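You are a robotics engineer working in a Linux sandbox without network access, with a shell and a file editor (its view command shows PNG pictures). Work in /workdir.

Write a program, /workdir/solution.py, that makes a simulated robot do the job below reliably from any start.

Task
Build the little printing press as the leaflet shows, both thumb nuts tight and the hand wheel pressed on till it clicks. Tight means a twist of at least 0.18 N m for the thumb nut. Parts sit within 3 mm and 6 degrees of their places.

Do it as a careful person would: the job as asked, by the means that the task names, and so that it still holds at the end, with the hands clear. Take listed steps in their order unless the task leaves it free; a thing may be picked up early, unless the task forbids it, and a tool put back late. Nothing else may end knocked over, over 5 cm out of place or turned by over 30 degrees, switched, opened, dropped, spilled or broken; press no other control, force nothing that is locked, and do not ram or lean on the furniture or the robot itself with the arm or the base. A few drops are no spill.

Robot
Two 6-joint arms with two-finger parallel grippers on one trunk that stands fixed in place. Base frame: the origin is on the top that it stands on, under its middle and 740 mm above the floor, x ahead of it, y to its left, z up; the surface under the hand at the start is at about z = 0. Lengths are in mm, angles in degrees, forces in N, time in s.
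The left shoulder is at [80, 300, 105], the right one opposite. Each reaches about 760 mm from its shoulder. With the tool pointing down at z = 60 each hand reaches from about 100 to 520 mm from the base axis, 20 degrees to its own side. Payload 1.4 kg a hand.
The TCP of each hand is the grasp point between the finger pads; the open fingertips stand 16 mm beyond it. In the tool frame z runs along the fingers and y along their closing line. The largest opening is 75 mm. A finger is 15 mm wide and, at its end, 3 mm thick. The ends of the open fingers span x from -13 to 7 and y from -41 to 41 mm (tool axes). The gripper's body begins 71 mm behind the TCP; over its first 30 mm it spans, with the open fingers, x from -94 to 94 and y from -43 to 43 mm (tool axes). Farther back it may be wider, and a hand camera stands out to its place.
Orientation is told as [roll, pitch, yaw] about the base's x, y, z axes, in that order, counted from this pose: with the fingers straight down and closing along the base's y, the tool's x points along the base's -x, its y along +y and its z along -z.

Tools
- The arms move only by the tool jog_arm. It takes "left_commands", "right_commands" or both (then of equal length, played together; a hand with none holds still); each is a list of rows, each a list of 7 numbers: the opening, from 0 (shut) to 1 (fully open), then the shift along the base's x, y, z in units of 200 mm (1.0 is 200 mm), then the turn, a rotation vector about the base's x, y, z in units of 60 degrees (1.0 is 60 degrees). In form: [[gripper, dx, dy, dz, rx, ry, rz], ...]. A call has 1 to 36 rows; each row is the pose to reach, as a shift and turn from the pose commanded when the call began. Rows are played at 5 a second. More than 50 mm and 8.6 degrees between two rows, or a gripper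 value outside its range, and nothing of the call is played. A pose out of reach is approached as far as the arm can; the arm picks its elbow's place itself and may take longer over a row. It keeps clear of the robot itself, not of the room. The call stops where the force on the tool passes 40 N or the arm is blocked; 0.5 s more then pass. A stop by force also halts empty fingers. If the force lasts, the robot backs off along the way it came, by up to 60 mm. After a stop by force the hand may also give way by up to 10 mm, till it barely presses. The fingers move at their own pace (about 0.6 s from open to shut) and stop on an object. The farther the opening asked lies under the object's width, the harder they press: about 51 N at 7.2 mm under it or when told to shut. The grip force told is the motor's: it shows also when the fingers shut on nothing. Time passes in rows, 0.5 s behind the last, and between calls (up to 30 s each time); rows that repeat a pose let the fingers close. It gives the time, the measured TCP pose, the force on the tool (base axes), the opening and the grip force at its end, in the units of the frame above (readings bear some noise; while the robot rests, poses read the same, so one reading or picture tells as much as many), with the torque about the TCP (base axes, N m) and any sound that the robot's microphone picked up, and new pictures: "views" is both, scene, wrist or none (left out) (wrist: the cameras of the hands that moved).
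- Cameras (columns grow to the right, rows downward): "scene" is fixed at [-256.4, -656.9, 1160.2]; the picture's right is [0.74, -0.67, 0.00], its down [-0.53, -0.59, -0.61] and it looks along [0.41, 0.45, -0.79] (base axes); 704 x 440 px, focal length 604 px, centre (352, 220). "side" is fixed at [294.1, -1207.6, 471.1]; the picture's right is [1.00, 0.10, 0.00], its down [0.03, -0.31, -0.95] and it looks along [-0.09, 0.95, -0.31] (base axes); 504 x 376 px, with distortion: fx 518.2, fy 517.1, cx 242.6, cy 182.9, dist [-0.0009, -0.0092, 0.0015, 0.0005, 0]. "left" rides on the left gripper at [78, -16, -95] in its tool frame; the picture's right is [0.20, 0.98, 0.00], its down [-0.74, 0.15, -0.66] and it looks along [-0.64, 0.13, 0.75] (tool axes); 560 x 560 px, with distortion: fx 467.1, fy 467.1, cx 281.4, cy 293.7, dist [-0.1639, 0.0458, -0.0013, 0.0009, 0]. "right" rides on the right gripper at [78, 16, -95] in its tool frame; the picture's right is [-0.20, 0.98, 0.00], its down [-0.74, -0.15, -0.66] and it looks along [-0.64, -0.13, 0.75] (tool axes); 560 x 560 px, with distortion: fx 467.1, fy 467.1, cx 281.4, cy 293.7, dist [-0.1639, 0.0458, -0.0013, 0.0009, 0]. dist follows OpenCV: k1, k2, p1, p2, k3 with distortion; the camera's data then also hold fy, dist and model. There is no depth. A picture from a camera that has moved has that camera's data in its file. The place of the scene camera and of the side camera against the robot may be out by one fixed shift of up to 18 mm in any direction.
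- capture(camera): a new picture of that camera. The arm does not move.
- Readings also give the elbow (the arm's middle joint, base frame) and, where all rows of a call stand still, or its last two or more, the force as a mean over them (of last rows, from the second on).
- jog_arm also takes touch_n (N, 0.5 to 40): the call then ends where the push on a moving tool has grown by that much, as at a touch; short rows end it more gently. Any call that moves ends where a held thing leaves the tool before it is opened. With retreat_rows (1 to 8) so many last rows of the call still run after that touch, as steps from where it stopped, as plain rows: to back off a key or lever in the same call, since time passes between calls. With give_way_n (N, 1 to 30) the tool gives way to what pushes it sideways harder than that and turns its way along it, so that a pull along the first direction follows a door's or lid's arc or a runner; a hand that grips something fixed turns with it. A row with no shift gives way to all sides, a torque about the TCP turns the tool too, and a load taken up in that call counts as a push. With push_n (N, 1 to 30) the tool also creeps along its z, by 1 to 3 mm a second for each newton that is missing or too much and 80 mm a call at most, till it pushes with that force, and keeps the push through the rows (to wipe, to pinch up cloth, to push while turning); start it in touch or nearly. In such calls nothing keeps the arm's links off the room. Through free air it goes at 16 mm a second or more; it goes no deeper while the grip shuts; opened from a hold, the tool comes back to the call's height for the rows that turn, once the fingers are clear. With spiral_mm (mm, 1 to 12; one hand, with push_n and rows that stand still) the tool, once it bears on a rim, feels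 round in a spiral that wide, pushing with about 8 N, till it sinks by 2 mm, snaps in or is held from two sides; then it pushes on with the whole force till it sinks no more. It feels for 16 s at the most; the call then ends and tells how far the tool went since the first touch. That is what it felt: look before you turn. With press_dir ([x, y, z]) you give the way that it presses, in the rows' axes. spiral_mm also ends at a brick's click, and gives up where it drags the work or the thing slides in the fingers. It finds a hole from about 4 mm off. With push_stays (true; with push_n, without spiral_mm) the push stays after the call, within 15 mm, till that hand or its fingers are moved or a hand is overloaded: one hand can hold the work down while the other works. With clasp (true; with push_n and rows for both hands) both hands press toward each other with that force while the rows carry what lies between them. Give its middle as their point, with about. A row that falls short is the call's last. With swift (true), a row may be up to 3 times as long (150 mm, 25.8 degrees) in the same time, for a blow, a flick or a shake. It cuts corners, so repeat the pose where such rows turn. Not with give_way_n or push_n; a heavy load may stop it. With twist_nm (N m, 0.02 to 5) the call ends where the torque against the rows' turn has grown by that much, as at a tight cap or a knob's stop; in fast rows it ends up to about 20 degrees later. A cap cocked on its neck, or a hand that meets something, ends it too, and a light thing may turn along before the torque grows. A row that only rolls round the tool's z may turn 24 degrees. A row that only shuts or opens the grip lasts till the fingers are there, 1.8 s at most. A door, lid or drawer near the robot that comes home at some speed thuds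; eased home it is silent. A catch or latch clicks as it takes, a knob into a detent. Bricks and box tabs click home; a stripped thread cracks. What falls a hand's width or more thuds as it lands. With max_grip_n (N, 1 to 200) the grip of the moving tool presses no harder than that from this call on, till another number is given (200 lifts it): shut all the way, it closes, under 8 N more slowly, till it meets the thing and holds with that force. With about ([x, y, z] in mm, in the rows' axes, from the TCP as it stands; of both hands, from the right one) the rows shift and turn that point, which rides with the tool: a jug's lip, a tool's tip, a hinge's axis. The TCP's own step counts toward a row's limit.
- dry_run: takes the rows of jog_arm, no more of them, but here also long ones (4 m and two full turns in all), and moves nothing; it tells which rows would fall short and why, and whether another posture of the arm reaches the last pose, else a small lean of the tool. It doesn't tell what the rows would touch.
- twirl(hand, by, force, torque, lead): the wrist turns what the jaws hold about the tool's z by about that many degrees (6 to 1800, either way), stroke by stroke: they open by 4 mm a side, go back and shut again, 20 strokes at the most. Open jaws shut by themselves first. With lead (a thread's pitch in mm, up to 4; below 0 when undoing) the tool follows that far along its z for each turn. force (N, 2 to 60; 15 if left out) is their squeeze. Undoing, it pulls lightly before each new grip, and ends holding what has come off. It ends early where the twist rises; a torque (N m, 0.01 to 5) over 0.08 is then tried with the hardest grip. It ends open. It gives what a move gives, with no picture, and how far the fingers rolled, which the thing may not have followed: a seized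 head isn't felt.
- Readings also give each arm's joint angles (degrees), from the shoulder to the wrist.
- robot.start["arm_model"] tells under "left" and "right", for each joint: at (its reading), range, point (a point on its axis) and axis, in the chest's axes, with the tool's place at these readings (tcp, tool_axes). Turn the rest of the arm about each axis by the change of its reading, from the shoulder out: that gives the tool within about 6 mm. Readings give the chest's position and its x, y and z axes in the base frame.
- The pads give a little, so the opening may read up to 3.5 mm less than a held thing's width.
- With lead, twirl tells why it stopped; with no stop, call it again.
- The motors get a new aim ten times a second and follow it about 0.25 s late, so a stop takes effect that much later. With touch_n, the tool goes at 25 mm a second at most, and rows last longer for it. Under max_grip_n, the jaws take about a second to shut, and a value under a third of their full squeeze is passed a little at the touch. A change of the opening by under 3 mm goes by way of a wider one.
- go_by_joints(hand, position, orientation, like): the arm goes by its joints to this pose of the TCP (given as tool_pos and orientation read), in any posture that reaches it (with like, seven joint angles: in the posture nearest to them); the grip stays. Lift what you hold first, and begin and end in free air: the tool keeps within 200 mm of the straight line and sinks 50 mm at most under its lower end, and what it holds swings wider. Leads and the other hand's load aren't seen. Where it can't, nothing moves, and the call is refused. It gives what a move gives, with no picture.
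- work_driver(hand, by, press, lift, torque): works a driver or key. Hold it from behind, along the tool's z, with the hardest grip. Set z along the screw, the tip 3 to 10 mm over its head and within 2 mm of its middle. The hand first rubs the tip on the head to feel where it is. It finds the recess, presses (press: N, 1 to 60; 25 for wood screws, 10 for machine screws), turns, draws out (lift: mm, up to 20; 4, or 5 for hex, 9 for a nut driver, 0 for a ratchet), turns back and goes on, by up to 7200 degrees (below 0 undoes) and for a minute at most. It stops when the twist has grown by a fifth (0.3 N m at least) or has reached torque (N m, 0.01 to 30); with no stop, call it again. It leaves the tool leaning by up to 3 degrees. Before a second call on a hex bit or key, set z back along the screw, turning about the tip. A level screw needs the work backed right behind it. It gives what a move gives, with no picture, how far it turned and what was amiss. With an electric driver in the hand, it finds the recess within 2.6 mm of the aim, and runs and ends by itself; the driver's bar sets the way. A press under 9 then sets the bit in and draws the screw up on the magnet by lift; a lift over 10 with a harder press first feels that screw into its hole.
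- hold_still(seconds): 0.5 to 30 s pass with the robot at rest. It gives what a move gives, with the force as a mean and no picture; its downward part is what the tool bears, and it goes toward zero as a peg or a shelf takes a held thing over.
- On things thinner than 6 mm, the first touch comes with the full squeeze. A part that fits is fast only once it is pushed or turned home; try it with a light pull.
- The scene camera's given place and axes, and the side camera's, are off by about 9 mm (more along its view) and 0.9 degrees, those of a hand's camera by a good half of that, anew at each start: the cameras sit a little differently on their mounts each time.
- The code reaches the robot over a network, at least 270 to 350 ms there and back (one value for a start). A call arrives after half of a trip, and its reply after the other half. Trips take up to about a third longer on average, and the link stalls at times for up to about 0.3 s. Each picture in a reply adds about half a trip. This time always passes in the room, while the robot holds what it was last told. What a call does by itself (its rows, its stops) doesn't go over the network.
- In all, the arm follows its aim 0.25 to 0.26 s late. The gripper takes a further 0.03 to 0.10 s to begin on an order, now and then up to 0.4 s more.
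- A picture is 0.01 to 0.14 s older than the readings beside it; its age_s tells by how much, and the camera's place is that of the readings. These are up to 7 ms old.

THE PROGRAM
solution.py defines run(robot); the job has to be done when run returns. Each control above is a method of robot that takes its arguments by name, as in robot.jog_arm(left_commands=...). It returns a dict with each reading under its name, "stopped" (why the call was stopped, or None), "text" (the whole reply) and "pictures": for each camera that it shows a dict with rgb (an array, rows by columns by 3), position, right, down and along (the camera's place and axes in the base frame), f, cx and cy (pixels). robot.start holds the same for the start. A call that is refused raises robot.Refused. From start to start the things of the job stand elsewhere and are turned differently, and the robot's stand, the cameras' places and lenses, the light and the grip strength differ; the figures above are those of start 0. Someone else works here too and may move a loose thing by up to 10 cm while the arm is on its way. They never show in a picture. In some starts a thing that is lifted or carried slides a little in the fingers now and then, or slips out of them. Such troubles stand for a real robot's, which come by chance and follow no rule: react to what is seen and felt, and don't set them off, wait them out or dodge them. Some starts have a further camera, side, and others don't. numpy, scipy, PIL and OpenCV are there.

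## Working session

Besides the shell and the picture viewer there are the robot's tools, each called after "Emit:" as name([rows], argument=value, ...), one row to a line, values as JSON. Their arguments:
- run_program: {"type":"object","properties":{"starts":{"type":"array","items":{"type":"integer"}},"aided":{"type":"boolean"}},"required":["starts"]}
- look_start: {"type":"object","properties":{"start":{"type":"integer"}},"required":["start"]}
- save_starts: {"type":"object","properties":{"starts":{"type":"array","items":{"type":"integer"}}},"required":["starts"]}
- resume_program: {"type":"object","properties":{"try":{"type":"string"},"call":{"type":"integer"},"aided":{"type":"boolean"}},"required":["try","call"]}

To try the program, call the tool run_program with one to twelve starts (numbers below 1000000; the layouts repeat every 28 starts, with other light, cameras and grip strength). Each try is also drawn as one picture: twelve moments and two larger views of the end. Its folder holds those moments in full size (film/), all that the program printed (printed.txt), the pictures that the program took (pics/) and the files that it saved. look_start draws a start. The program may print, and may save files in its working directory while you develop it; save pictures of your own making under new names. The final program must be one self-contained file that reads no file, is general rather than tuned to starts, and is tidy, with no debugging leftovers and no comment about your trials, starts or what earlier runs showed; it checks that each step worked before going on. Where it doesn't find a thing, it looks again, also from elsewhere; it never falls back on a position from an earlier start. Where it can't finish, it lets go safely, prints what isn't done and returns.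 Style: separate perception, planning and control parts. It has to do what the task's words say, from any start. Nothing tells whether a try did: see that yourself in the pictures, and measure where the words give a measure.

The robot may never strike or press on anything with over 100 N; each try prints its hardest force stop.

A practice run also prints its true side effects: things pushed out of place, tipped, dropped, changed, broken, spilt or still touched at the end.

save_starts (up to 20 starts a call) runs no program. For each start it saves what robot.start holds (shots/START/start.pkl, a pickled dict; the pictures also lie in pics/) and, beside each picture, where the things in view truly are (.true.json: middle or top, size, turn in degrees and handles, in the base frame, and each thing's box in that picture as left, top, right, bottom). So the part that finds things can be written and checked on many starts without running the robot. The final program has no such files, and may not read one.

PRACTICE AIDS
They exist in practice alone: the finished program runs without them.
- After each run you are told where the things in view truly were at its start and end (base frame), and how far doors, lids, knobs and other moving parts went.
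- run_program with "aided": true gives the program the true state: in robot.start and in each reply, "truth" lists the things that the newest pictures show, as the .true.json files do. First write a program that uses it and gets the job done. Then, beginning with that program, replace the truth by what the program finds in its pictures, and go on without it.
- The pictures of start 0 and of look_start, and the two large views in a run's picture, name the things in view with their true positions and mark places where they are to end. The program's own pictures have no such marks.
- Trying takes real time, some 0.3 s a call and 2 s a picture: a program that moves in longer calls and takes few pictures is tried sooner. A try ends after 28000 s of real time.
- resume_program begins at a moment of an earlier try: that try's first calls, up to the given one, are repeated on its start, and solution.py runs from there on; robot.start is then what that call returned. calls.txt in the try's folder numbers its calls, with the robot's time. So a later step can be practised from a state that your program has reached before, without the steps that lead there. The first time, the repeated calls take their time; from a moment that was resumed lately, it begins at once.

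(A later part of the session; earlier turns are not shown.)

```bash
cd /workdir && cat src/p40_fitting.py src/p50_scene.py src/p60_clearance.py src/p62_survey.py
```

```text
# =============================================================================
# PERCEPTION: fitting solid models to the edges in pictures
# =============================================================================

@dataclass
class Outline:
    """The points of a model's edges that a picture should show."""
    index: np.ndarray
    points: np.ndarray
    pixels: np.ndarray
    normal: np.ndarray
    slopes: np.ndarray
    contour: np.ndarray


def outline(shape, t, picture, index=None):
    """The visible edge points of a shape at pose t, and how its shift and turn move them across the edge."""
    eye = apply(inverse(t), picture.pose[:3, 3])
    chosen = index
    if index is None:
        view = unit(eye - shape.points)
        f1, f2 = (view * shape.n1).sum(1), (view * shape.n2).sum(1)
        chosen = np.flatnonzero((f1 * f2 < 0) | (shape.crease & (np.minimum(f1, f2) > 0)))
    points, tangent, n1, n2 = shape.points[chosen], shape.tangent[chosen], shape.n1[chosen], shape.n2[chosen]
    view = unit(eye - points)
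    contour = (view * n1).sum(1) * (view * n2).sum(1) < 0
    across = unit(np.cross(tangent, view))
    across *= np.where((across * (n1 + n2)).sum(1) < 0, -1.0, 1.0)[:, None]
    rounded = np.where(contour[:, None], across, unit(n1 + n2)) - (n1 + n2) / (1 + (n1 * n2).sum(1))[:, None]
    world = apply(t, points + shape.bevel[chosen, None] * rounded)
    across, tangent = across @ t[:3, :3].T, tangent @ t[:3, :3].T
    pixels, ahead, aside = picture.project(np.stack([world, world + 0.1 * tangent, world + 0.1 * across]))
    normal = unit((ahead - pixels) @ [[0, 1], [-1, 0]])
    scale = ((aside - pixels) * normal).sum(1) * 10
    normal, scale = normal * np.sign(scale)[:, None], np.abs(scale)
    keep = np.arange(len(chosen))
    if index is None:
        keep = keep[picture.frames(pixels, 4) & (np.abs((view * shape.tangent[chosen]).sum(1)) < 0.97)]
        keep = keep[~shape.hides(eye, points[keep], -0.15)]
        for other, place, swell in picture.occluders:
            if other is not shape or gap(place, t)[0] > 15:
                local = inverse(place)
                keep = keep[~other.hides(apply(local, picture.pose[:3, 3]), apply(local, world[keep]), swell)]
    slopes = np.c_[across, np.cross(world - t[:3, 3], across)] * scale[:, None]
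    return Outline(chosen[keep], world[keep], pixels[keep], normal[keep], slopes[keep], contour[keep])


def edge_peaks(picture, line, reach):
    """The three clearest edges across each outline point: their offsets (pixels) and strengths (0 to 1)."""
    step = 0.5 if reach < 5 else 1.0
    offsets = np.arange(-reach - 1.5 * step, reach + 2 * step, step)
    across = line.pixels[:, None] + offsets[:, None] * line.normal[:, None]
    along = (line.normal @ [[0, 1], [-1, 0]])[:, None]
    profile = sum(sample(picture.smooth, across + d * along) for d in (-1.5, 0, 1.5)) / 3
    change = np.diff(profile, axis=1) / step
    grey = change.mean(2, keepdims=True)
    level = profile.mean((1, 2))[:, None] + 20
    strength = np.sqrt(grey[..., 0] ** 2 + 3 * ((change - grey) ** 2).sum(2)) / level
    before, here, after = strength[:, :-2], strength[:, 1:-1], strength[:, 2:]
    place = (offsets[1:-2] + step / 2) + step * (after - before) / np.maximum(2 * (2 * here - before - after), 1e-9)
    clear = np.where((here > before) & (here >= after), np.maximum(here - 0.008, 0), 0)
    best = np.argsort(-clear, axis=1)[:, :3]
    clear = np.take_along_axis(clear, best, 1)
    worth = clear / (clear + 0.015) * np.sqrt(clear / (clear[:, :1] + 1e-9))
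    return np.where(clear > 0, np.take_along_axis(place, best, 1), 0.0), worth


@dataclass
class Fit:
    """A fitted pose, the share of its outline that the pictures bear out, and its information."""
    pose: np.ndarray
    score: float = 0.0
    support: int = 0
    information: np.ndarray = None

    def doubt(self):
        """Standard deviations of the shift (mm) and the turn (degrees)."""
        return np.sqrt(np.diag(np.linalg.inv(self.information))) / RADIANS


def belief(spread, frame=np.eye(4)):
    """The information of standard deviations (mm, degrees) along and about the axes of a frame."""
    axes = np.kron(np.eye(2), frame[:3, :3])
    return axes @ np.diag((np.asarray(spread, float) * RADIANS) ** -2.0) @ axes.T


def fit_shape(shape, guess, pictures, prior, reaches=(10, 6, 3, 2), expected=None):
    """Fits a shape's pose to the pictures; the prior is about the expected pose, else about the guess."""
    expected = guess if expected is None else expected
    t, result = guess, Fit(guess, information=prior)
    for reach in reaches:
        lines = [(p, outline(shape, t, p)) for p in pictures]
        lines = [(p, line) for p, line in lines if len(line.index) > 3]
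        if not lines:
            return Fit(t, information=prior)
        offsets, worth = (np.vstack(a) for a in zip(*[edge_peaks(p, line, reach) for p, line in lines]))
        slopes = np.vstack([line.slopes for _, line in lines])
        trust = np.concatenate([np.where(line.contour, 1.0, 0.4) for _, line in lines])
        density = min(1.0, 150 * len(lines) / len(slopes))
        step, pull = np.zeros(6), prior @ difference(t, expected)
        for width in reach * np.array([0.8, 0.6, 0.45, 0.35, 0.3]):
            miss = offsets - (slopes @ step)[:, None]
            chance = worth * np.exp(-0.5 * (miss / width) ** 2)
            chance *= (trust / (chance.sum(1) + 0.25))[:, None] * density / (0.3 + width) ** 2
            information = (slopes.T * chance.sum(1)) @ slopes + prior
            step = np.linalg.solve(information, slopes.T @ (chance * offsets).sum(1) + pull)
        t = displaced(t, step)
        borne = (worth * np.exp(-0.5 * ((offsets - (slopes @ step)[:, None]) / 0.9) ** 2)).max(1)
        result = Fit(t, float(borne @ trust / trust.sum()), len(slopes), information)
    return result


def fit_around(shape, expected, pictures, prior, enough=0.62):
    """Fits from the expected pose and, unless that is borne out well, from starts spread around it."""
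    best = fit_shape(shape, expected, pictures, prior)
    if best.score < enough:
        values, axes = np.linalg.eigh(np.linalg.inv(prior) / np.outer(RADIANS, RADIANS) * np.outer(*[[1] * 3 + [0.4] * 3] * 2))
        for value, axis, sign in [(values[k], axes[:, k], s) for k in (-1, -2, -3) for s in (1.3, -1.3)]:
            step = sign * np.sqrt(value) * axis * RADIANS / np.repeat([1, 0.4], 3)
            fit = fit_shape(shape, displaced(expected, step), pictures, prior, (14, 8, 4, 2), expected)
            best = fit if fit.score > best.score + 0.02 else best
    return best
# =============================================================================
# PERCEPTION: the scene
# =============================================================================

@dataclass(eq=False)
class Thing:
    """One part, where it was last seen, and the seat in the frame that it has been built into."""
    kind: Kind
    pose: np.ndarray
    seat: np.ndarray = None

    @property
    def middle(self):
        return apply(self.pose, self.kind.middle)


class Scene:
    """The parts, the fixtures around them, and the bounds of the space that the arms may use."""

    def __init__(self):
        self.things, self.fixtures, self.bounds = [], [], []
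        self.board = np.array([[-np.inf] * 2, [np.inf] * 2])

    @property
    def frame(self):
        return next(t for t in self.things if t.kind is FRAME)

    def built(self):
        return [t for t in self.things if t.seat is not None]

    def move_frame(self, t):
        carry = t @ inverse(self.frame.pose)
        for thing in [self.frame] + self.built():
            thing.pose = carry @ thing.pose

    def inside_board(self, points):
        """How far points lie within the board's edge (below 0 outside)."""
        xy = np.asarray(points)[..., :2]
        return np.minimum(xy - self.board[0], self.board[1] - xy).min(-1)

    def ground(self, points):
        return np.where(self.inside_board(points) > 0, BOARD_TOP, 0.0)

    def obstacles(self, without=()):
        return self.fixtures + [(t.kind.shape, t.pose) for t in self.things if t not in without]
# =============================================================================
# PLANNING: clearance, paths and viewpoints
# =============================================================================

FAR = 30.0
STUD_RADIUS = 3.0
ARM_GUARD = 25.0        # the robot itself keeps its arms this far apart


class Obstacles:
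    """Placed shapes to keep clear of, with the ground under them if a scene is given."""

    def __init__(self, pieces, scene=None):
        self.scene, self.pieces = scene, [(shape, inverse(t)) for shape, t in pieces]
        corners = [apply(t, shape.corners) for shape, t in pieces]
        self.low = np.array([c.min(0) for c in corners]).reshape(-1, 3)
        self.high = np.array([c.max(0) for c in corners]).reshape(-1, 3)

    def from_points(self, points, limit=FAR):
        """The least distance of the points from any obstacle, up to a limit."""
        low, high = points.min(0), points.max(0)
        if self.scene is not None and low[2] < limit + BOARD_TOP:
            beside = np.maximum(-self.scene.inside_board(points), points[:, 2] - BOARD_TOP)
            limit = min(limit, low[2], beside.min())
        for k in np.flatnonzero(np.maximum(self.low - high, low - self.high).max(1) < max(limit, 0)):
            shape, into = self.pieces[k]
            local = apply(into, points)
            local = local[np.maximum(shape.low - local, local - shape.high).max(1) < max(limit, 0)]
            if len(local):
                limit = min(limit, shape.distances(local).min())
        return float(limit)

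    def from_pieces(self, pieces, limit=FAR):
        """The same for placed shapes; one with a coarse skin keeps a little more distance."""
        for shape, t in pieces:
            slack, middle = max(0.0, 0.6 * shape.grain - STUD_RADIUS), t[:3, :3] @ shape.middle + t[:3, 3]
            reach = shape.radius + max(limit + slack, 0)
            if (np.maximum(self.low - middle, middle - self.high).max(1) < reach).any() or middle[2] < reach + BOARD_TOP:
                limit = self.from_points(apply(t, shape.skin), limit + slack) - slack
        return limit

    def hide(self, eye, points):
        hidden = np.zeros(len(points), bool)
        for shape, into in self.pieces:
            hidden |= shape.hides(apply(into, eye), apply(into, points), 0.0)
        return hidden


def arm_pieces(arm, q):
    """The placed shapes of a whole arm."""
    links = arm.calibration.links(q)
    pieces = [(ARM_LINKS[k], links[k]) for k in ARM_LINKS] + hand_pieces(links[-1] @ pose(TCP_OFFSET), arm.opening)
    return pieces + [(ARM_FOOT, arm.calibration.base @ pose(arm_base(arm.hand)))]


class Room:
    """What one arm has to keep clear of: the scene, the other arm and its own shoulder."""

    def __init__(self, arm, scene, without=(), other_q=None):
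        self.arm = arm
        own_foot = (ARM_FOOT, arm.calibration.base @ pose(arm_base(arm.hand)))
        self.opaque = Obstacles(scene.obstacles(without) + [own_foot])
        self.obstacles = Obstacles(scene.obstacles(without) + scene.bounds + [own_foot], scene)
        self.other_arm = Obstacles(arm_pieces(arm.other, arm.other.q if other_q is None else other_q))

    def hides(self, eye, points):
        return self.opaque.hide(eye, points) | self.other_arm.hide(eye, points)

    def clearance(self, q, opening, load=None, limit=FAR):
        """The least distance of the arm, its hand and a load (shape, pose in the tool) from anything."""
        if joint_margin(q) < 0.5:
            return -FAR
        links = self.arm.calibration.links(q)
        tool = links[-1] @ pose(TCP_OFFSET)
        pieces = hand_pieces(tool, opening) + ([(load[0], tool @ load[1])] if load else [])
        balls = np.vstack([apply(links[k], ARM_BALLS[k]) for k in ARM_BALLS])
        for obstacles, guard in ((self.obstacles, 0.0), (self.other_arm, ARM_GUARD)):
            limit = obstacles.from_points(balls, limit + guard + ARM_BALL_RADIUS) - ARM_BALL_RADIUS
            limit = obstacles.from_pieces(pieces, limit) - guard
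        return Obstacles([(ARM_LINKS[1], links[1])]).from_pieces(pieces, limit)

    def passable(self, path, opening, load, margin):
        """Whether a path keeps the margin, or near its ends as much of it as they have."""
        ends = [self.clearance(q, opening, load, margin) for q in (path[0], path[-1])]
        steps, lengths = resample(self.arm.hand, path, 14.0)
        for k in np.argsort(np.abs(np.arange(len(steps)) % 4 - 1.5), kind="stable"):
            needed = min(margin, ends[0] - 1 + 0.2 * lengths[k], ends[1] - 1 + 0.2 * (lengths[-1] - lengths[k]))
            if self.clearance(steps[k], opening, load, margin) < needed:
                return False
        return True


def sweep(hand, a, b):
    """Roughly how far the farthest point of the hand travels between two postures."""
    distance, angle = gap(forward(hand, a), forward(hand, b))
    return distance + 2.2 * angle


def resample(hand, path, stride):
    """Postures along a path, about a stride apart, and the way covered up to each."""
    steps, lengths = [path[0]], [0.0]
    for a, b in zip(path, path[1:]):
        length = sweep(hand, a, (a + b) / 2) + sweep(hand, (a + b) / 2, b)
        count = int(length / stride) + 1
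        steps += [a + (b - a) * k / count for k in range(1, count + 1)]
        lengths += list(lengths[-1] + length * np.arange(1, count + 1) / count)
    return np.array(steps), np.array(lengths)


def within_limits(q, margin=4.0):
    return np.clip(q, JOINT_LIMITS[0] + np.radians(margin), JOINT_LIMITS[1] - np.radians(margin))


def raised(hand, q, height):
    """The posture with the tool lifted to a height; it leans and draws in as far as it has to."""
    tool = forward(hand, q)
    inward = np.r_[unit((arm_base(hand) - tool[:3, 3])[:2]), 0]
    for draw in range(0, 300, 25):
        higher = backward(hand, pose(max(0.0, height - tool[2, 3]) * Z + draw * inward) @ tool)
        if not np.isnan(higher).any() and joint_margin(within_limits(higher)) > 1:
            return within_limits(higher)
    return q


def within_reach(arm, tool):
    """The posture for a tool pose; the tool leans outward about its TCP if the wrist demands it."""
    axis = unit(np.cross(tool[:3, 3] - arm_base(arm.hand), Z))
    leans = [displaced(tool, np.r_[0, 0, 0, np.radians(lean) * axis]) for lean in range(0, 30, 2)]
    postures = map(arm.calibration.joints, leans)
    return next((q for q in postures if joint_margin(q) > 2), within_limits(arm.calibration.joints(tool), 1.0))


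def plan_path(room, start, goal, opening, load=None):
    """Postures that lead from start to goal without touching anything, or None."""
    if np.isnan(goal).any():
        return None
    hand, rng = room.arm.hand, np.random.default_rng(0)

    @lru_cache(maxsize=None)
    def path(k):
        if k < 6:
            ends, z = [start, goal] * (k > 0), (0, 120, 170, 210, 260, 320)[k]
        else:
            ends, z = [start, within_limits((start + goal) / 2 + rng.normal(0, 0.3, 6)), goal], rng.uniform(150, 300)
        return [start] + [raised(hand, q, z) for q in ends] + [goal]

    options = ((path(k), margin) for margin, count in ((22, 6), (12, 16), (5, 50)) for k in range(count))
    return next((way for way, margin in options if room.passable(way, opening, load, margin)), None)


def reach_cost(arm, tools):
    """For many tool poses at once: inf out of reach, else the more the nearer a joint is to its limit."""
    margin = joint_margin(arm.calibration.joints(tools))
    into = inverse(arm.calibration.base)
    for corner in ((85, 0, -100), (-80, 0, -85)):
        points = apply(into, tools[..., :3, :3] @ corner + tools[..., :3, 3])
        cramped = np.linalg.norm(points[..., :2] - arm_base(arm.hand)[:2], axis=-1) < 65
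        margin = np.where(cramped, -1.0, margin)
    return np.where(margin > 2.5, 5 / np.maximum(margin, 2.5), np.inf)


def shifted(tools, vectors):
    """Many poses, each moved by a vector."""
    moved = np.array(tools)
    moved[..., :3, 3] += vectors
    return moved


@lru_cache(maxsize=None)
def tool_orientations():
    leans = [np.eye(3)] + [turn(apply(turn(Z, a), X), lean)[:3, :3]
                           for lean in (12, 25, 38, 52) for a in range(0, 360, 30)]
    return np.array([lean @ turn(Z, yaw)[:3, :3] @ TOOL_DOWN for lean in leans for yaw in range(0, 360, 15)])


def plan_views(room, point, distances, direction=Z, shun=(), lowest=0.0, see=None):
    """Postures, the best first, from which the hand's camera shows a point clear of the fingers.

    The camera should lie toward direction from the point and away from the directions in shun;
    the TCP stays above lowest; most of the points in see must be in plain sight.
    """
    arm, mount = room.arm, room.arm.calibration.mount
    rotations = np.tile(tool_orientations(), (len(distances), 1, 1))
    ranges = np.repeat(distances, len(tool_orientations()))
    toward_camera = -rotations @ mount[:3, :3] @ unit((0, -0.24, 1))
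    tools = np.tile(np.eye(4), (len(rotations), 1, 1))
    tools[:, :3, :3], tools[:, :3, 3] = rotations, point + toward_camera * ranges[:, None] - rotations @ mount[:3, 3]
    postures = arm.calibration.joints(tools)
    cost = reach_cost(arm, tools) + 6 * (1 - toward_camera @ unit(direction)) + 2.5 * np.abs(np.log(ranges / distances[0]))
    cost += 0.25 * np.nan_to_num(np.abs(postures - arm.q).sum(1))
    for earlier in shun:
        cost += 4 * np.exp((toward_camera @ unit(earlier) - 1) / 0.12)
    cost[(tools[:, 2, 3] < lowest) | (toward_camera[:, 2] < 0.3)] = np.inf
    for k in np.argsort(cost)[:min(400, np.isfinite(cost).sum())]:
        if see is None or room.hides(apply(tools[k], mount[:3, 3]), see).mean() < 0.3:
            if room.clearance(postures[k], MAX_OPENING, limit=16) > 15:
                yield postures[k], float(cost[k])
def view_worth(lens, cameras, points):
    """How well a camera at one pose or at each of many shows each point, from 0 to 1."""
    offsets = points - cameras[..., None, :3, 3]
    distance = np.linalg.norm(offsets, axis=-1)
    near, steep = np.clip((560 - distance) / 200, 0, 1), np.clip((-offsets[..., 2] / distance - 0.45) / 0.25, 0, 1)
    return lens.sees(lens.pixels(offsets @ cameras[..., :3, :3]), 20) * near * steep


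def shown(picture, points):
    """How well a picture that was taken shows each point."""
    worth = view_worth(picture, picture.pose, points)
    seen = np.flatnonzero(worth)
    worth[seen] *= ~Obstacles([piece[:2] for piece in picture.occluders]).hide(picture.pose[:3, 3], points[seen])
    return worth


@lru_cache(maxsize=None)
def high_postures(count=1500):
    """Postures spread over an arm's reach that hold its hand high and point it more or less down."""
    rng, postures = np.random.default_rng(0), []
    while len(postures) < count:
        q = np.radians(rng.uniform([-95, -50, 35, 45, -35, -105], [95, 55, 130, 83, 35, 105]))
        tool = forward("left", q)
        if 175 < tool[2, 3] < 300 and tool[2, 2] < -0.55:
            postures.append(q)
    return np.array(postures)


class Survey:
    """Chooses, one after another, the views of an arm that add most to what is seen of some points."""

    def __init__(self, room, points):
        arm = room.arm
        self.room, self.points, self.postures = room, points, high_postures()
        self.cameras = np.array([arm.calibration.tool(q) @ arm.calibration.mount for q in self.postures])
        self.worth = np.vstack([view_worth(arm.lens, cameras, points).astype(np.float32)
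                                for cameras in np.array_split(self.cameras, 15)])
        self.checked = set()

    def check(self, k):
        self.checked.add(k)
        arm, q, eye = self.room.arm, self.postures[k], self.cameras[k, :3, 3]
        if self.room.clearance(q, MAX_OPENING, limit=16) < 15:
            self.worth[k] = 0
        else:
            seen = np.flatnonzero(self.worth[k])
            own = Obstacles(arm_pieces(arm, q)[:2])
            self.worth[k, seen] *= ~(self.room.hides(eye, self.points[seen]) | own.hide(eye, self.points[seen]))

    def next(self, need, least_gain):
        """The next posture, given how much is still needed of each point; None if no view adds enough."""
        way = 1 + 0.12 * np.abs(self.postures - self.room.arm.q).sum(1)
        gain = np.minimum(self.worth, need).sum(1)
        while gain.max() > least_gain:
            k = int(np.argmax(gain * (gain > least_gain) / way))
            if k in self.checked:
                self.worth[np.linalg.norm(self.cameras[:, :3, 3] - self.cameras[k, :3, 3], axis=1) < 50] = 0
                return self.postures[k]
            self.check(k)
            gain[k] = np.minimum(self.worth[k], need).sum()
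        return None
```

```bash
cd /workdir && cat src/p65_grasps.py src/p67_strokes.py
```

```text
# =============================================================================
# PLANNING: grasps, and the way of a part from where it lies to its seat
# =============================================================================

FINGERTIP = np.array([-1.3, 0.0, 16.0])
LET_GO = 5.0            # how much the fingers open to let go
HOVER = 6.0             # distance before the close fit at which a part is lined up
APPROACH = 25.0         # distance before the entry at which the way to a seat begins
BACK_OFF = 40.0         # length of the straight way to a grasp
FIRST_STROKE = 40.0     # degrees that a nut is turned before it is first let go
TURNING_OPENING = 45.0
SPARE_DROP = 3.0
RELAY_COST = 8.0


@dataclass(eq=False)
class Grasp:
    """The tool's pose in a part's frame, and the width between the pads."""
    tool: np.ndarray
    width: float
    cost: float = 0.0


@lru_cache(maxsize=None)
def grasps_of(kind):
    """All different grasps of a kind of part."""
    part, grasps, seen = Obstacles([(kind.shape, np.eye(4))]), [], np.zeros((1, 4, 4))
    for grip in kind.grips:
        for lead, roll, pitch in itertools.product(grip.leads, (0, 180), np.arange(0, 360, 7.5)):
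            tool = (pose(grip.point, swing(Y, grip.across)) @ turn(Z, roll) @ turn(Y, pitch)
                    @ shift(*(lead * Z - FINGERTIP)))
            if np.abs(seen - tool).max((1, 2)).min() > 0.02:
                seen = np.vstack([seen, kind.symmetries @ tool])
                if part.from_pieces(hand_pieces(tool, grip.width + LET_GO), 3) > 1.0:
                    grasps.append(Grasp(tool, grip.width, grip.cost + 0.1 * grip.leads.index(lead)))
    return grasps


def awkwardness(tools):
    """A cost for a tool that leans, above all about its x."""
    return 2.5 * (1 + tools[..., 2, 2]) + 25 * tools[..., 2, 1] ** 2


def lowest_point(tools, opening):
    corners = np.vstack([apply(t, shape.corners) for shape, t in hand_pieces(np.eye(4), opening)])
    return (tools[..., 2, :3] @ corners.T).min(-1) + tools[..., 2, 3]


class SeatTable:
    """How near to a seat each pose of the tool can bring a part. All poses are in the frame's axes."""

    def __init__(self, kind, seat, filled):
        self.kind, self.seat, self.known = kind, seat, {}
        self.obstacles = Obstacles([(FRAME.shape, np.eye(4)), (TABLE, np.eye(4))] + [(k.shape, t) for k, t in filled])

    def release(self, tool, width):
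        """The least distance from the seat that the hand can reach, and its clearance up to there."""
        key = (tool.round(1).tobytes(), width)
            kind, least, self.known[key] = self.kind, 8.0, (np.inf, 0.0)
            highest = kind.drop + SPARE_DROP
            near = np.arange(highest, -0.1, -1.0 if highest < 20 else -3.0)
            for height in np.r_[np.arange(highest + 12, kind.entry + 2 * HOVER, 12), near]:
                pieces = hand_pieces(pose(height * kind.way_out) @ tool, width + LET_GO)
                least = self.obstacles.from_pieces(pieces, least)
                if least < 0.5 or (height < kind.drop and least < min(2.5, self.known[key][1] - 0.3)):
                    break
                if height <= highest:
                    self.known[key] = (float(height), least)

    def cost(self, tool, width, held):
        """A part that is held already may be fitted with less to spare than one that is yet to be taken."""
        height, clearance = self.release(tool, width)
        if clearance < (0.5 if held else 1.5) or height > self.kind.drop + SPARE_DROP * held:
            return np.inf
        return 1.5 * height / self.kind.drop + 4 / max(clearance, 1.0)


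@dataclass(eq=False)
class Handling:
    """An arm at a part, to take it or to leave it."""
    arm: "Arm"
    grasp: Grasp
    part: np.ndarray
    seat: np.ndarray = None

    @property
    def tool(self):
        return self.part @ self.grasp.tool


def free_spots(scene, radius, without, near, count):
    """Level places with room around them, near the given points."""
    obstacles = Obstacles(scene.obstacles(without))
    ring = np.vstack([np.c_[circle(r, sides=16), np.zeros(16)] for r in (0.3 * radius, 0.65 * radius, radius)])
    spots = []
    for centre in near:
        offsets = np.array(list(itertools.product(np.arange(-120, 121, 20), np.arange(-140, 141, 20), [0])))
        points = centre + offsets
        points = points[(np.abs(scene.inside_board(points)) > radius + 12) & (scene.inside_board(points) > -120)]
        points[:, 2] = scene.ground(points)
        room = np.array([obstacles.from_points(p + ring + 5 * Z, 60) for p in points])
        merit = room - 0.15 * np.linalg.norm(points - centre, axis=1) - 25 * (points[:, 2] < BOARD_TOP)
        for _ in range(count):
            for spot in spots:
                merit[np.linalg.norm(points - spot, axis=1) < 70] = -np.inf
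            merit[room < 12] = -np.inf
            if len(points) and np.isfinite(merit.max()):
                spots.append(points[np.argmax(merit)])
    return spots


class Transfer:
    """Finds the cheapest chain of takings and leavings that brings a part to one of its seats.

    A station is a resting pose of the part: 0 where it lies, 1 the seats, the others places
    where it can be set down to be taken anew. A hold is a grasp in one of the arms.
    """

    SOURCE, GOAL = 0, 1

    def __init__(self, arms, scene, thing, tables, shun=()):
        self.arms, self.scene, self.thing, self.kind, self.shun = arms, scene, thing, thing.kind, shun
        self.holder = next((arm for arm in arms if arm.load and arm.load.thing is thing), None)
        self.grasps = list(grasps_of(self.kind))
        if self.holder:
            self.grasps.append(Grasp(inverse(self.holder.load.pose), self.holder.load.grasp.width))
        self.tools = np.array([g.tool for g in self.grasps])
        self.rooms = {arm: Room(arm, scene, [thing], arm.other.parking) for arm in arms}
        self.others = Obstacles(scene.obstacles([thing]))
        self.rows = {key: [] for key in ("station", "hold", "part", "take", "leave")}
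        self.tables, self.checked, self.stations = {}, set(), 2
        if not self.holder:
            self.add_source()
        for table in tables:
            self.add_seat(table)

    def add(self, stations, grasps, parts, take, leave, moves):
        """Adds, for each arm, those of the rows that it still reaches after each of the moves."""
        tools = parts @ self.tools[grasps]
        first = len(self.rows["hold"])
        for k, arm in enumerate(self.arms):
            cost = awkwardness(tools) + np.max([reach_cost(arm, move @ tools) for move in moves], 0)
            keep = np.isfinite(cost)
            new = dict(station=stations, hold=grasps + k * len(self.grasps), part=parts,
                       take=cost + take + np.array([g.cost for g in self.grasps])[grasps], leave=cost + leave)
            for key, values in new.items():
                old = self.rows[key]
                self.rows[key] = np.concatenate([old, values[keep]]) if len(old) else values[keep]
        return range(first, len(self.rows["hold"]))

    def pairs(self, parts, steepest):
        """The grasps and part poses with the fingers pointing down enough and closing nearly level."""
        tools = parts[:, None] @ self.tools
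        p, g = np.nonzero((tools[..., 2, 2] < -np.cos(np.radians(steepest))) & (np.abs(tools[..., 2, 1]) < 0.5))
        return p, g, tools[p, g]

    def add_source(self):
        parts = self.thing.pose @ self.kind.symmetries
        p, g, tools = self.pairs(parts, 60)
        keep = lowest_point(tools, 30) > self.scene.ground(self.thing.middle) + self.kind.floor
        self.add(np.full(keep.sum(), self.SOURCE), g[keep], parts[p[keep]], 0.0, np.inf, [shift(), shift(z=15)])

    def add_seat(self, table):
        out = self.scene.frame.pose[:3, :3] @ self.kind.way_out
        parts = self.scene.frame.pose @ table.seat @ self.kind.symmetries
        p, g, _ = self.pairs(parts, 95)
        moves = [pose(out * self.kind.drop), pose(out * (self.kind.entry + HOVER))]
        if self.kind is NUT:
            moves += [moves[1] @ clockwise(parts[0], FIRST_STROKE * share) for share in (0.5, 1)]
        for row in self.add(np.full(len(p), self.GOAL), g, parts[p], np.inf, 0.0, moves):
            self.tables[row] = table

    def add_relays(self):
        """Stations between the arms and before each of them, in each of the part's resting poses."""
        kind = self.kind
        near = [np.array([260.0, y, 0]) for y in (0, 230, -230)]
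        spots = free_spots(self.scene, kind.radius, [self.thing], near, 2)
        places = np.array([pose(s) @ turn(Z, yaw) for s in spots for yaw in range(0, 360, 30)]).reshape(-1, 4, 4)
        upright = (self.thing.pose @ kind.symmetries)[:, 2, :3] @ kind.ups[0]
        turning = upright.max() < 0.8
        tilts = [np.eye(4)] + [turn(axis, 14 * s) for axis in (X, Y) for s in BOTH if turning]
        for up in kind.ups if turning else kind.ups[:1]:
            stations = self.stations + np.arange(len(places))
            self.stations += len(places)
            for k, tilt in enumerate(tilts):
                resting = tilt @ kind.standing(up)
                parts = shift(z=-apply(resting, kind.shape.corners)[:, 2].min()) @ resting @ kind.symmetries
                p, g, tools = self.pairs(parts, 45)
                keep = (np.abs(tools[:, 2, 1]) < 0.12) & (lowest_point(tools, 30) > (-3.5 if kind is PAD else 1.0))
                if keep.any() and len(places):
                    placed = (places[:, None] @ parts[p[keep]]).reshape(-1, 4, 4)
                    self.add(np.repeat(stations, keep.sum()), np.tile(g[keep], len(places)), placed,
                             np.inf if k else 0.0, 2.0 if k else 0.0, [shift(z=8)])

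    def handling(self, row):
        arm, grasp = divmod(self.rows["hold"][row], len(self.grasps))
        table = self.tables.get(row)
        return Handling(self.arms[arm], self.grasps[grasp], self.rows["part"][row], table and table.seat)

    def approach(self, handling):
        """The opening with which to come to a lying part, and the clearance from other things."""
        part, best = Obstacles([(self.kind.shape, handling.part)]), (MAX_OPENING, -FAR)
        for spare in (18, 12, 7):
            opening, least = min(handling.grasp.width + spare, MAX_OPENING), spare / 2
            for back in (0, 12, 25, BACK_OFF):
                pieces = hand_pieces(handling.tool @ shift(z=-back), opening)
                least = min(self.others.from_pieces(pieces, least), part.from_pieces(pieces, least) + 2)
            best = max(best, (opening, least), key=lambda option: option[1])
            if least > 4:
                break
        return best

    def extra_cost(self, row):
        """What a close look at the clearances adds to a row's cost."""
        h, table = self.handling(row), self.tables.get(row)
        if table:
            local = inverse(self.scene.frame.pose) @ h.tool
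            cost = table.cost(local, h.grasp.width, h.grasp not in grasps_of(self.kind))
            out = self.scene.frame.pose[:3, :3] @ self.kind.way_out
            if not np.isfinite(cost):
                return cost
            heights, opening = (table.release(local, h.grasp.width)[0], self.kind.entry + APPROACH), h.grasp.width + LET_GO
            tools = [shifted(h.tool, out * height) for height in heights]
        else:
            opening, clearance = self.approach(h)
            if clearance < 1.5:
                return np.inf
            on_purpose = 4 * Z if self.kind is PAD and self.rows["station"][row] != self.SOURCE else 0
            cost, tools = 6 / clearance, [shifted(h.tool, on_purpose), h.tool @ shift(z=-BACK_OFF)]
            cost += 3 * sum(gap(h.tool, earlier)[0] < 8 and gap(h.tool, earlier)[1] < 10 for earlier in self.shun)
        room = self.rooms[h.arm]
        near, far = (room.clearance(within_reach(h.arm, tool), opening, limit=12) for tool in tools)
        return cost + 24 / far - 2 if near > 0.5 and far > 3 else np.inf

    def chain(self):
        """The rows of the cheapest chain by the costs as they stand."""
        r, holds = self.rows, len(self.arms) * len(self.grasps)
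        if not len(r["hold"]):
            return None
        own = np.arange(holds) % len(self.grasps) >= len(grasps_of(self.kind))
        take = np.where(own[r["hold"]], np.inf, r["take"])
        lying = np.full(self.stations, np.inf)
        for _ in range(5 if self.stations > 2 else 1):
            onward = np.where(np.arange(self.stations) == self.GOAL, 0.0, lying + RELAY_COST)
            leaving, held = r["leave"] + onward[r["station"]], np.full(holds, np.inf)
            np.minimum.at(held, r["hold"], leaving)
            taking = take + held[r["hold"]]
            np.minimum.at(lying, r["station"], taking)
        rows, station = [], self.SOURCE
        while station != self.GOAL:
            if self.holder and not rows:
                hold = (self.arms.index(self.holder) + 1) * len(self.grasps) - 1
                if not np.isfinite(held[hold]):
                    return None
            elif np.isfinite(lying[station]) and len(rows) < 12:
                rows.append(int(np.argmin(np.where(r["station"] == station, taking, np.inf))))
                hold = r["hold"][rows[-1]]
            else:
                return None
            rows.append(int(np.argmin(np.where(r["hold"] == hold, leaving, np.inf))))
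            station = r["station"][rows[-1]]
        return rows

    def check(self, row):
        self.checked.add(row)
        extra = self.extra_cost(row)
        self.rows["take"][row] += extra
        self.rows["leave"][row] += extra

    def search(self, patience):
        """Checks the rows of the cheapest chain until one stands; a checked row is given a head start."""
        for _ in range(patience):
            rows = self.chain()
            if rows is None:
                return None
            fresh = [row for row in rows if row not in self.checked]
            if not fresh:
                return [self.handling(row) for row in rows]
            for row in fresh:
                self.check(row)
                for key in ("take", "leave"):
                    self.rows[key][row] -= 1.6
        return None

    def plan(self):
        """Takings and leavings in turn (a held part's begin with a leaving), or None."""
        direct = self.search(2000)
        if direct is None:
            self.add_relays()
        return direct or self.search(1500)
@dataclass
class Strokes:
    """How an arm turns a nut: its tool's pose on the seated nut when a stroke begins, and a stroke's angle."""
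    arm: "Arm"
    tool: np.ndarray
    angle: float


def clockwise(axis, degrees):
    """A turn about the z of a pose that tightens a right-hand thread."""
    return axis @ turn(Z, -degrees) @ inverse(axis)


def plan_strokes(rooms, nut, step=10, longest=150):
    """The longest strokes about a nut's axis that an arm can make; the tool leans as little as will do."""
    best, merit = None, -np.inf
    circuit = np.array([turn(Z, -a) for a in range(0, 360, step)])
    grasps = [g for g in grasps_of(NUT) if g.tool[2, 2] < -np.cos(np.radians(46))]
    for grasp, room in itertools.product(sorted(grasps, key=lambda g: g.tool[2, 2]), rooms):
        arm, tools, cost = room.arm, nut @ circuit @ grasp.tool, 2 * angle_between(grasp.tool[:3, 2], -Z)
        postures = arm.calibration.joints(tools)
        fine = (joint_margin(postures) > 5) & np.isfinite(reach_cost(arm, shifted(tools, 8 * Z)))
        if min(fine.sum() * step, longest) - cost > merit:
            fine = [ok and room.clearance(q, TURNING_OPENING, limit=3) > 1 for ok, q in zip(fine, postures)]
            for first in range(len(fine)):
                angle = min(longest, step * ((fine[first:] + fine[:first] + [False]).index(False) - 1))
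                if angle >= 30 and angle - cost > merit:
                    best, merit = Strokes(arm, inverse(nut) @ tools[first], angle), angle - cost
    return best
```

```bash
cd /workdir && cat src/p70_arm.py src/p80_eyes.py
```

```text
# =============================================================================
# CONTROL: one arm
# =============================================================================

ROW_UNITS = np.r_[[200.0] * 3, [np.pi / 3] * 3]
ROWS_PER_CALL = 36
MOST_BIAS = np.radians(3.5)


class Setback(Exception):
    """A step went wrong in a way that a new attempt may mend."""


@dataclass
class Load:
    """A held thing, its pose in the tool frame, and the grasp that it was taken with."""
    thing: Thing
    pose: np.ndarray
    grasp: "Grasp"
    width: float


def timed(hand, path, speed):
    """One posture per row along a path, with a soft start and end; speed 1 is near the rows' limit."""
    steps = resample(hand, path, 8.0)[0]
    tools = [forward(hand, q) for q in steps]
    effort = np.cumsum([0] + [max(d / 40, a / 6.8, 1e-6) for d, a in map(gap, tools, tools[1:])]) / speed
    count = int(effort[-1]) + 1
    pace = np.convolve(np.ones(count), [0.5, 1, 1, 0.5, 0.15])
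    return np.array([np.interp(np.cumsum(pace) / pace.sum() * effort[-1], effort, joint) for joint in steps.T]).T


class Arm:
    """Moves one arm in world coordinates and takes its pictures.

    The joints are soft, so the arm tells apart where it is (q), where it is meant to be (rest)
    and what the motors were told (sent), which is rest with a bias against friction and load.
    """

    def __init__(self, robot, hand):
        self.robot, self.hand, self.other, self.load = robot, hand, None, None
        self.calibration = Calibration(hand, camera_mount(robot.start, hand))
        self.q = self.rest = self.sent = backward(hand, read_pose(robot.start, hand))
        self.bias, self.play, self.grip = np.zeros(6), np.zeros(6), 1.0
        self.parking = np.radians([20 * SIDES[hand], -35, 105, 70, 0, 0])
        self.lens, self.heard = Picture(robot.start["pictures"][hand]), []
        self.lens.block(finger_pieces(read_pose(robot.start, hand), MAX_OPENING), 8)
        self.read(robot.start)

    @property
    def tool(self):
        return self.calibration.tool(self.q, self.play)

    @property
    def aim(self):
        return self.calibration.tool(self.rest)

    @property
    def carried(self):
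        return self.load and (self.load.thing.kind.shape, self.load.pose)

    def read(self, reply):
        q = backward(self.hand, read_pose(reply, self.hand))
        self.q, self.play = q, np.clip(self.play + (q - self.q) / JOINT_PLAY, -1, 1)
        self.opening, self.force = reply[self.hand + "_opening"], np.array(reply[self.hand + "_contact_force"])

    def jog(self, rows, **options):
        reply = self.robot.jog_arm(**{self.hand + "_commands": rows}, **options)
        self.read(reply)
        self.other.read(reply)
        self.heard += [reply["heard"]] if "heard" in reply else []
        return reply

    def follow(self, postures, grips=None, **options):
        """Plays one row for each posture; False if a twist that was asked for ended it."""
        postures, grips = list(postures), list(grips or [self.grip] * len(postures))
        while postures:
            origin, rows = forward(self.hand, self.sent), []
            while postures and len(rows) < ROWS_PER_CALL and (not rows or np.linalg.norm(rows[-1][4:]) < 2.6):
                self.rest, self.grip = postures.pop(0), grips.pop(0)
                self.sent = within_limits(self.rest + self.bias, 0.2)
                rows.append([self.grip, *(difference(origin, forward(self.hand, self.sent)) / ROW_UNITS).tolist()])
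            try:
                reply = self.jog(rows, **options)
            except self.robot.Refused as refusal:
                self.sent = backward(self.hand, origin)
                self.rest = self.sent - self.bias
                raise Setback(f"the {self.hand} arm's move was refused: {refusal}")
            trouble = reply["stopped"] or next((key for key in reply if "out of reach" in key), None)
            if trouble:
                self.rest = self.sent = self.q      # after a stop the robot commands the pose that it measures
                if "twist_nm" in options and "torque" in trouble:
                    return False
                self.bias = np.zeros(6)
                raise Setback(f"the {self.hand} arm stopped: {trouble}")
        return True

    def travel(self, path, speed=1.0):
        if not self.load:
            self.rest, self.bias = self.sent, np.zeros(6)
        self.follow(timed(self.hand, [self.rest, *path[1:]], speed))

    def postures_along(self, tools):
        """Postures on straight lines from the present aim through these tool poses."""
        path, before = [self.rest], self.aim
        for tool in tools:
            distance, angle = gap(before, tool)
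            count = int((distance + 2 * angle) / 10) + 1
            path += [self.calibration.joints(between(before, tool, k / count)) for k in range(1, count + 1)]
            before = tool
        if np.isnan(path).any():
            raise Setback(f"the {self.hand} arm is too short for a move")
        return [self.rest] + [within_limits(q, 0.3) for q in path[1:]]

    def line(self, *tools, speed=0.25, **options):
        return self.follow(timed(self.hand, self.postures_along(tools), speed), **options)

    def compliance(self, point, direction):
        """How far the tool's aim has to pass an obstacle for each newton along a direction."""
        give = thrust(self.calibration.links(self.q), point, direction)
        return 1000 * float(give @ (STIFFNESS * give))

    def settle(self, tolerance=0.8, point=(0, 0, 10), tries=4):
        """Corrects the pose in free air until the readings show a point of the tool within the tolerance."""
        for k in range(tries):
            distance = np.linalg.norm(apply(self.tool, point) - apply(self.aim, point))
            if distance < tolerance and gap(self.tool, self.aim)[1] < max(0.6, tolerance):
                return
            gain = 0.9 if distance > 2.5 else 0.6
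            self.bias = np.clip(self.bias + gain * (self.rest - self.q), -MOST_BIAS, MOST_BIAS)
            self.follow([self.rest])

    def set_opening(self, opening):
        self.grip = float(np.clip(opening / MAX_OPENING, 0, 1))
        self.jog([[self.grip, 0, 0, 0, 0, 0, 0]] * 3)

    def capture(self):
        """A picture placed by the readings alone, with the hand's own fingers and load blocked out."""
        picture = Picture(self.robot.capture(camera=self.hand)["pictures"][self.hand])
        picture.pose = self.tool @ self.calibration.mount
        picture.held = finger_pieces(np.eye(4), self.opening) + ([self.carried] if self.load else [])
        picture.block([(shape, self.tool @ t) for shape, t in picture.held], 8)
        picture.q, picture.play, picture.other_q = self.q, self.play, self.other.q
        picture.sighting = self.calibration.sight(picture, self.q, self.play)
        self.place(picture)
        return picture

    def look(self):
        """A picture placed by the readings and the grid."""
        picture = self.capture()
        if picture.sighting is not None:
            self.calibration.learn(picture.sighting)
        self.place(picture)
        return picture

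    def place(self, picture):
        picture.pose = self.calibration.best_pose(picture.q, picture.play, picture.sighting)
        picture.tool = picture.pose @ inverse(self.calibration.mount)
        own = arm_pieces(self, picture.q)
        body = own[:2] + own[-1:] + arm_pieces(self.other, picture.other_q) + [(MAST, self.calibration.base)]
        picture.body = [(shape, t) for shape, t in body if picture.meets(shape, t)]
        picture.occluders = ([(shape, picture.tool @ t, 1.0) for shape, t in picture.held]
                             + [(shape, t, 0.0) for shape, t in picture.body])
# =============================================================================
# CONTROL: going about and looking
# =============================================================================

TALLEST_PART = 150.0
WORK_AREA = np.array([[20.0, -440.0], [590.0, 690.0]])
UNSEEN = [block((-200, 900), 1200, (0, TALLEST_PART)), block((500, 900), 1200, (0, 900)), block(900, (560, 900), (0, 900))]
WELL_SEEN = 0.42
LYING = belief((6, 6, 2.5, 5, 5, 10))


class Workplace:
    """The two arms in their scene: planned moves, pictures, and what these tell of the parts."""

    def __init__(self, robot):
        self.robot, self.scene = robot, Scene()
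        self.arms = left, right = [Arm(robot, hand) for hand in SIDES]
        left.other, right.other = right, left

    def room(self, arm, without=()):
        held = [a.load.thing for a in self.arms if a.load]
        if self.scene.things and self.scene.frame in held:
            held += self.scene.built()
        return Room(arm, self.scene, [*held, *without])

    def try_to_go(self, arm, goal, alone=True):
        """Moves an arm to a posture along a clear path, if there is one, once the other arm is out of the way."""
        if alone:
            self.park(arm.other)
        path = plan_path(self.room(arm), arm.rest, goal, arm.opening, arm.carried)
        if path is not None:
            arm.travel(path, 0.6 if arm.load else 1.0)
        return path is not None

    def go(self, arm, goal, alone=True):
        if not self.try_to_go(arm, goal, alone):
            raise Setback(f"the {arm.hand} arm has no clear way")

    def park(self, arm):
        if np.abs(arm.q - arm.parking).max() > 0.1:
            self.go(arm, arm.parking, alone=False)

    def look(self, arm):
        picture = arm.look()
        things = [t for t in self.scene.things if not (arm.load and arm.load.thing is t)]
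        picture.occluders += [(t.kind.shape, t.pose, 0.0) for t in things if picture.meets(t.kind.shape, t.pose)]
        return picture

    def cover(self, arm, points, pictures, take, need=2.0):
        """Adds pictures until each point is shown well enough, as far as the arm can show it."""
        survey = Survey(Room(arm, self.scene, other_q=arm.other.parking), points)
        need = need - sum((shown(p, points) for p in pictures), np.zeros(len(points)))
        while (q := survey.next(np.maximum(need, 0), len(points) / 36)) is not None:
            if self.try_to_go(arm, q):
                pictures.append(take())
                need -= shown(pictures[-1], points)

    def survey(self):
        """Calibrates both arms and returns pictures of all that they reach, taken from above any part."""
        self.scene.fixtures, self.scene.bounds = [(MAST, np.eye(4))], [(shape, np.eye(4)) for shape in UNSEEN]
        for arm in self.arms:
            arm.line(shift(z=TALLEST_PART - 8 - arm.aim[2, 3]) @ arm.aim, speed=0.5)
            arm.travel([arm.rest, raised(arm.hand, arm.rest, TALLEST_PART + 55), arm.parking])
        points, pictures = ground_points(*WORK_AREA, 20).reshape(-1, 3), {arm: [] for arm in self.arms}
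        for arm, taken in pictures.items():
            self.cover(arm, points[SIDES[arm.hand] * (points[:, 1] - 100) > -80], taken, arm.capture)
            arm.calibration.learn_afresh([p.sighting for p in taken if p.sighting is not None])
        tie_together(*[arm.calibration for arm in self.arms], self.robot.start)
        for arm, taken in pictures.items():
            for picture in taken:
                arm.place(picture)
        return [p for taken in pictures.values() for p in taken]

    def nearest_arm(self, point):
        busy = [arm for arm in self.arms if np.abs(arm.q - arm.parking).max() > 0.1]
        return min(self.arms, key=lambda a: np.linalg.norm(point - arm_base(a.hand)) - 130 * (a in busy))

    def view(self, arm, point, distance, earlier=(), direction=Z, see=None):
        """A picture of a point, from another side than the earlier pictures."""
        shun = [p.pose[:3, 3] - point for p in earlier]
        self.park(arm.other)
        for q, _ in itertools.islice(plan_views(self.room(arm), point, distance * np.array([1, 0.85, 0.7, 1.25, 1.6]),
                                                direction, shun, see=see), 4):
            if self.try_to_go(arm, q):
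                return self.look(arm)
        raise Setback(f"the {arm.hand} arm finds no place to look from")

    def locate(self, thing, arm=None, views=2):
        """Looks at a thing from close by and brings its pose up to date; False if it is not there."""
        arm, kind, pictures = arm or self.nearest_arm(thing.middle), thing.kind, []
        self.open_hand(arm)
        for _ in range(views):
            pictures.append(self.view(arm, thing.middle, 120 + 1.2 * kind.radius, pictures))
        fit = fit_around(kind.shape, thing.pose, pictures, LYING)
        if fit.score > WELL_SEEN:
            self.update(thing, fit.pose)
        return fit.score > WELL_SEEN

    def update(self, thing, t):
        if thing.kind is FRAME:
            self.scene.move_frame(t)
        else:
            thing.pose = thing.kind.nearest(t, thing.pose)

    def open_hand(self, arm):
        if arm.grip < 1 and not arm.load and self.room(arm).clearance(arm.q, MAX_OPENING) > 5:
            arm.set_opening(MAX_OPENING)
```

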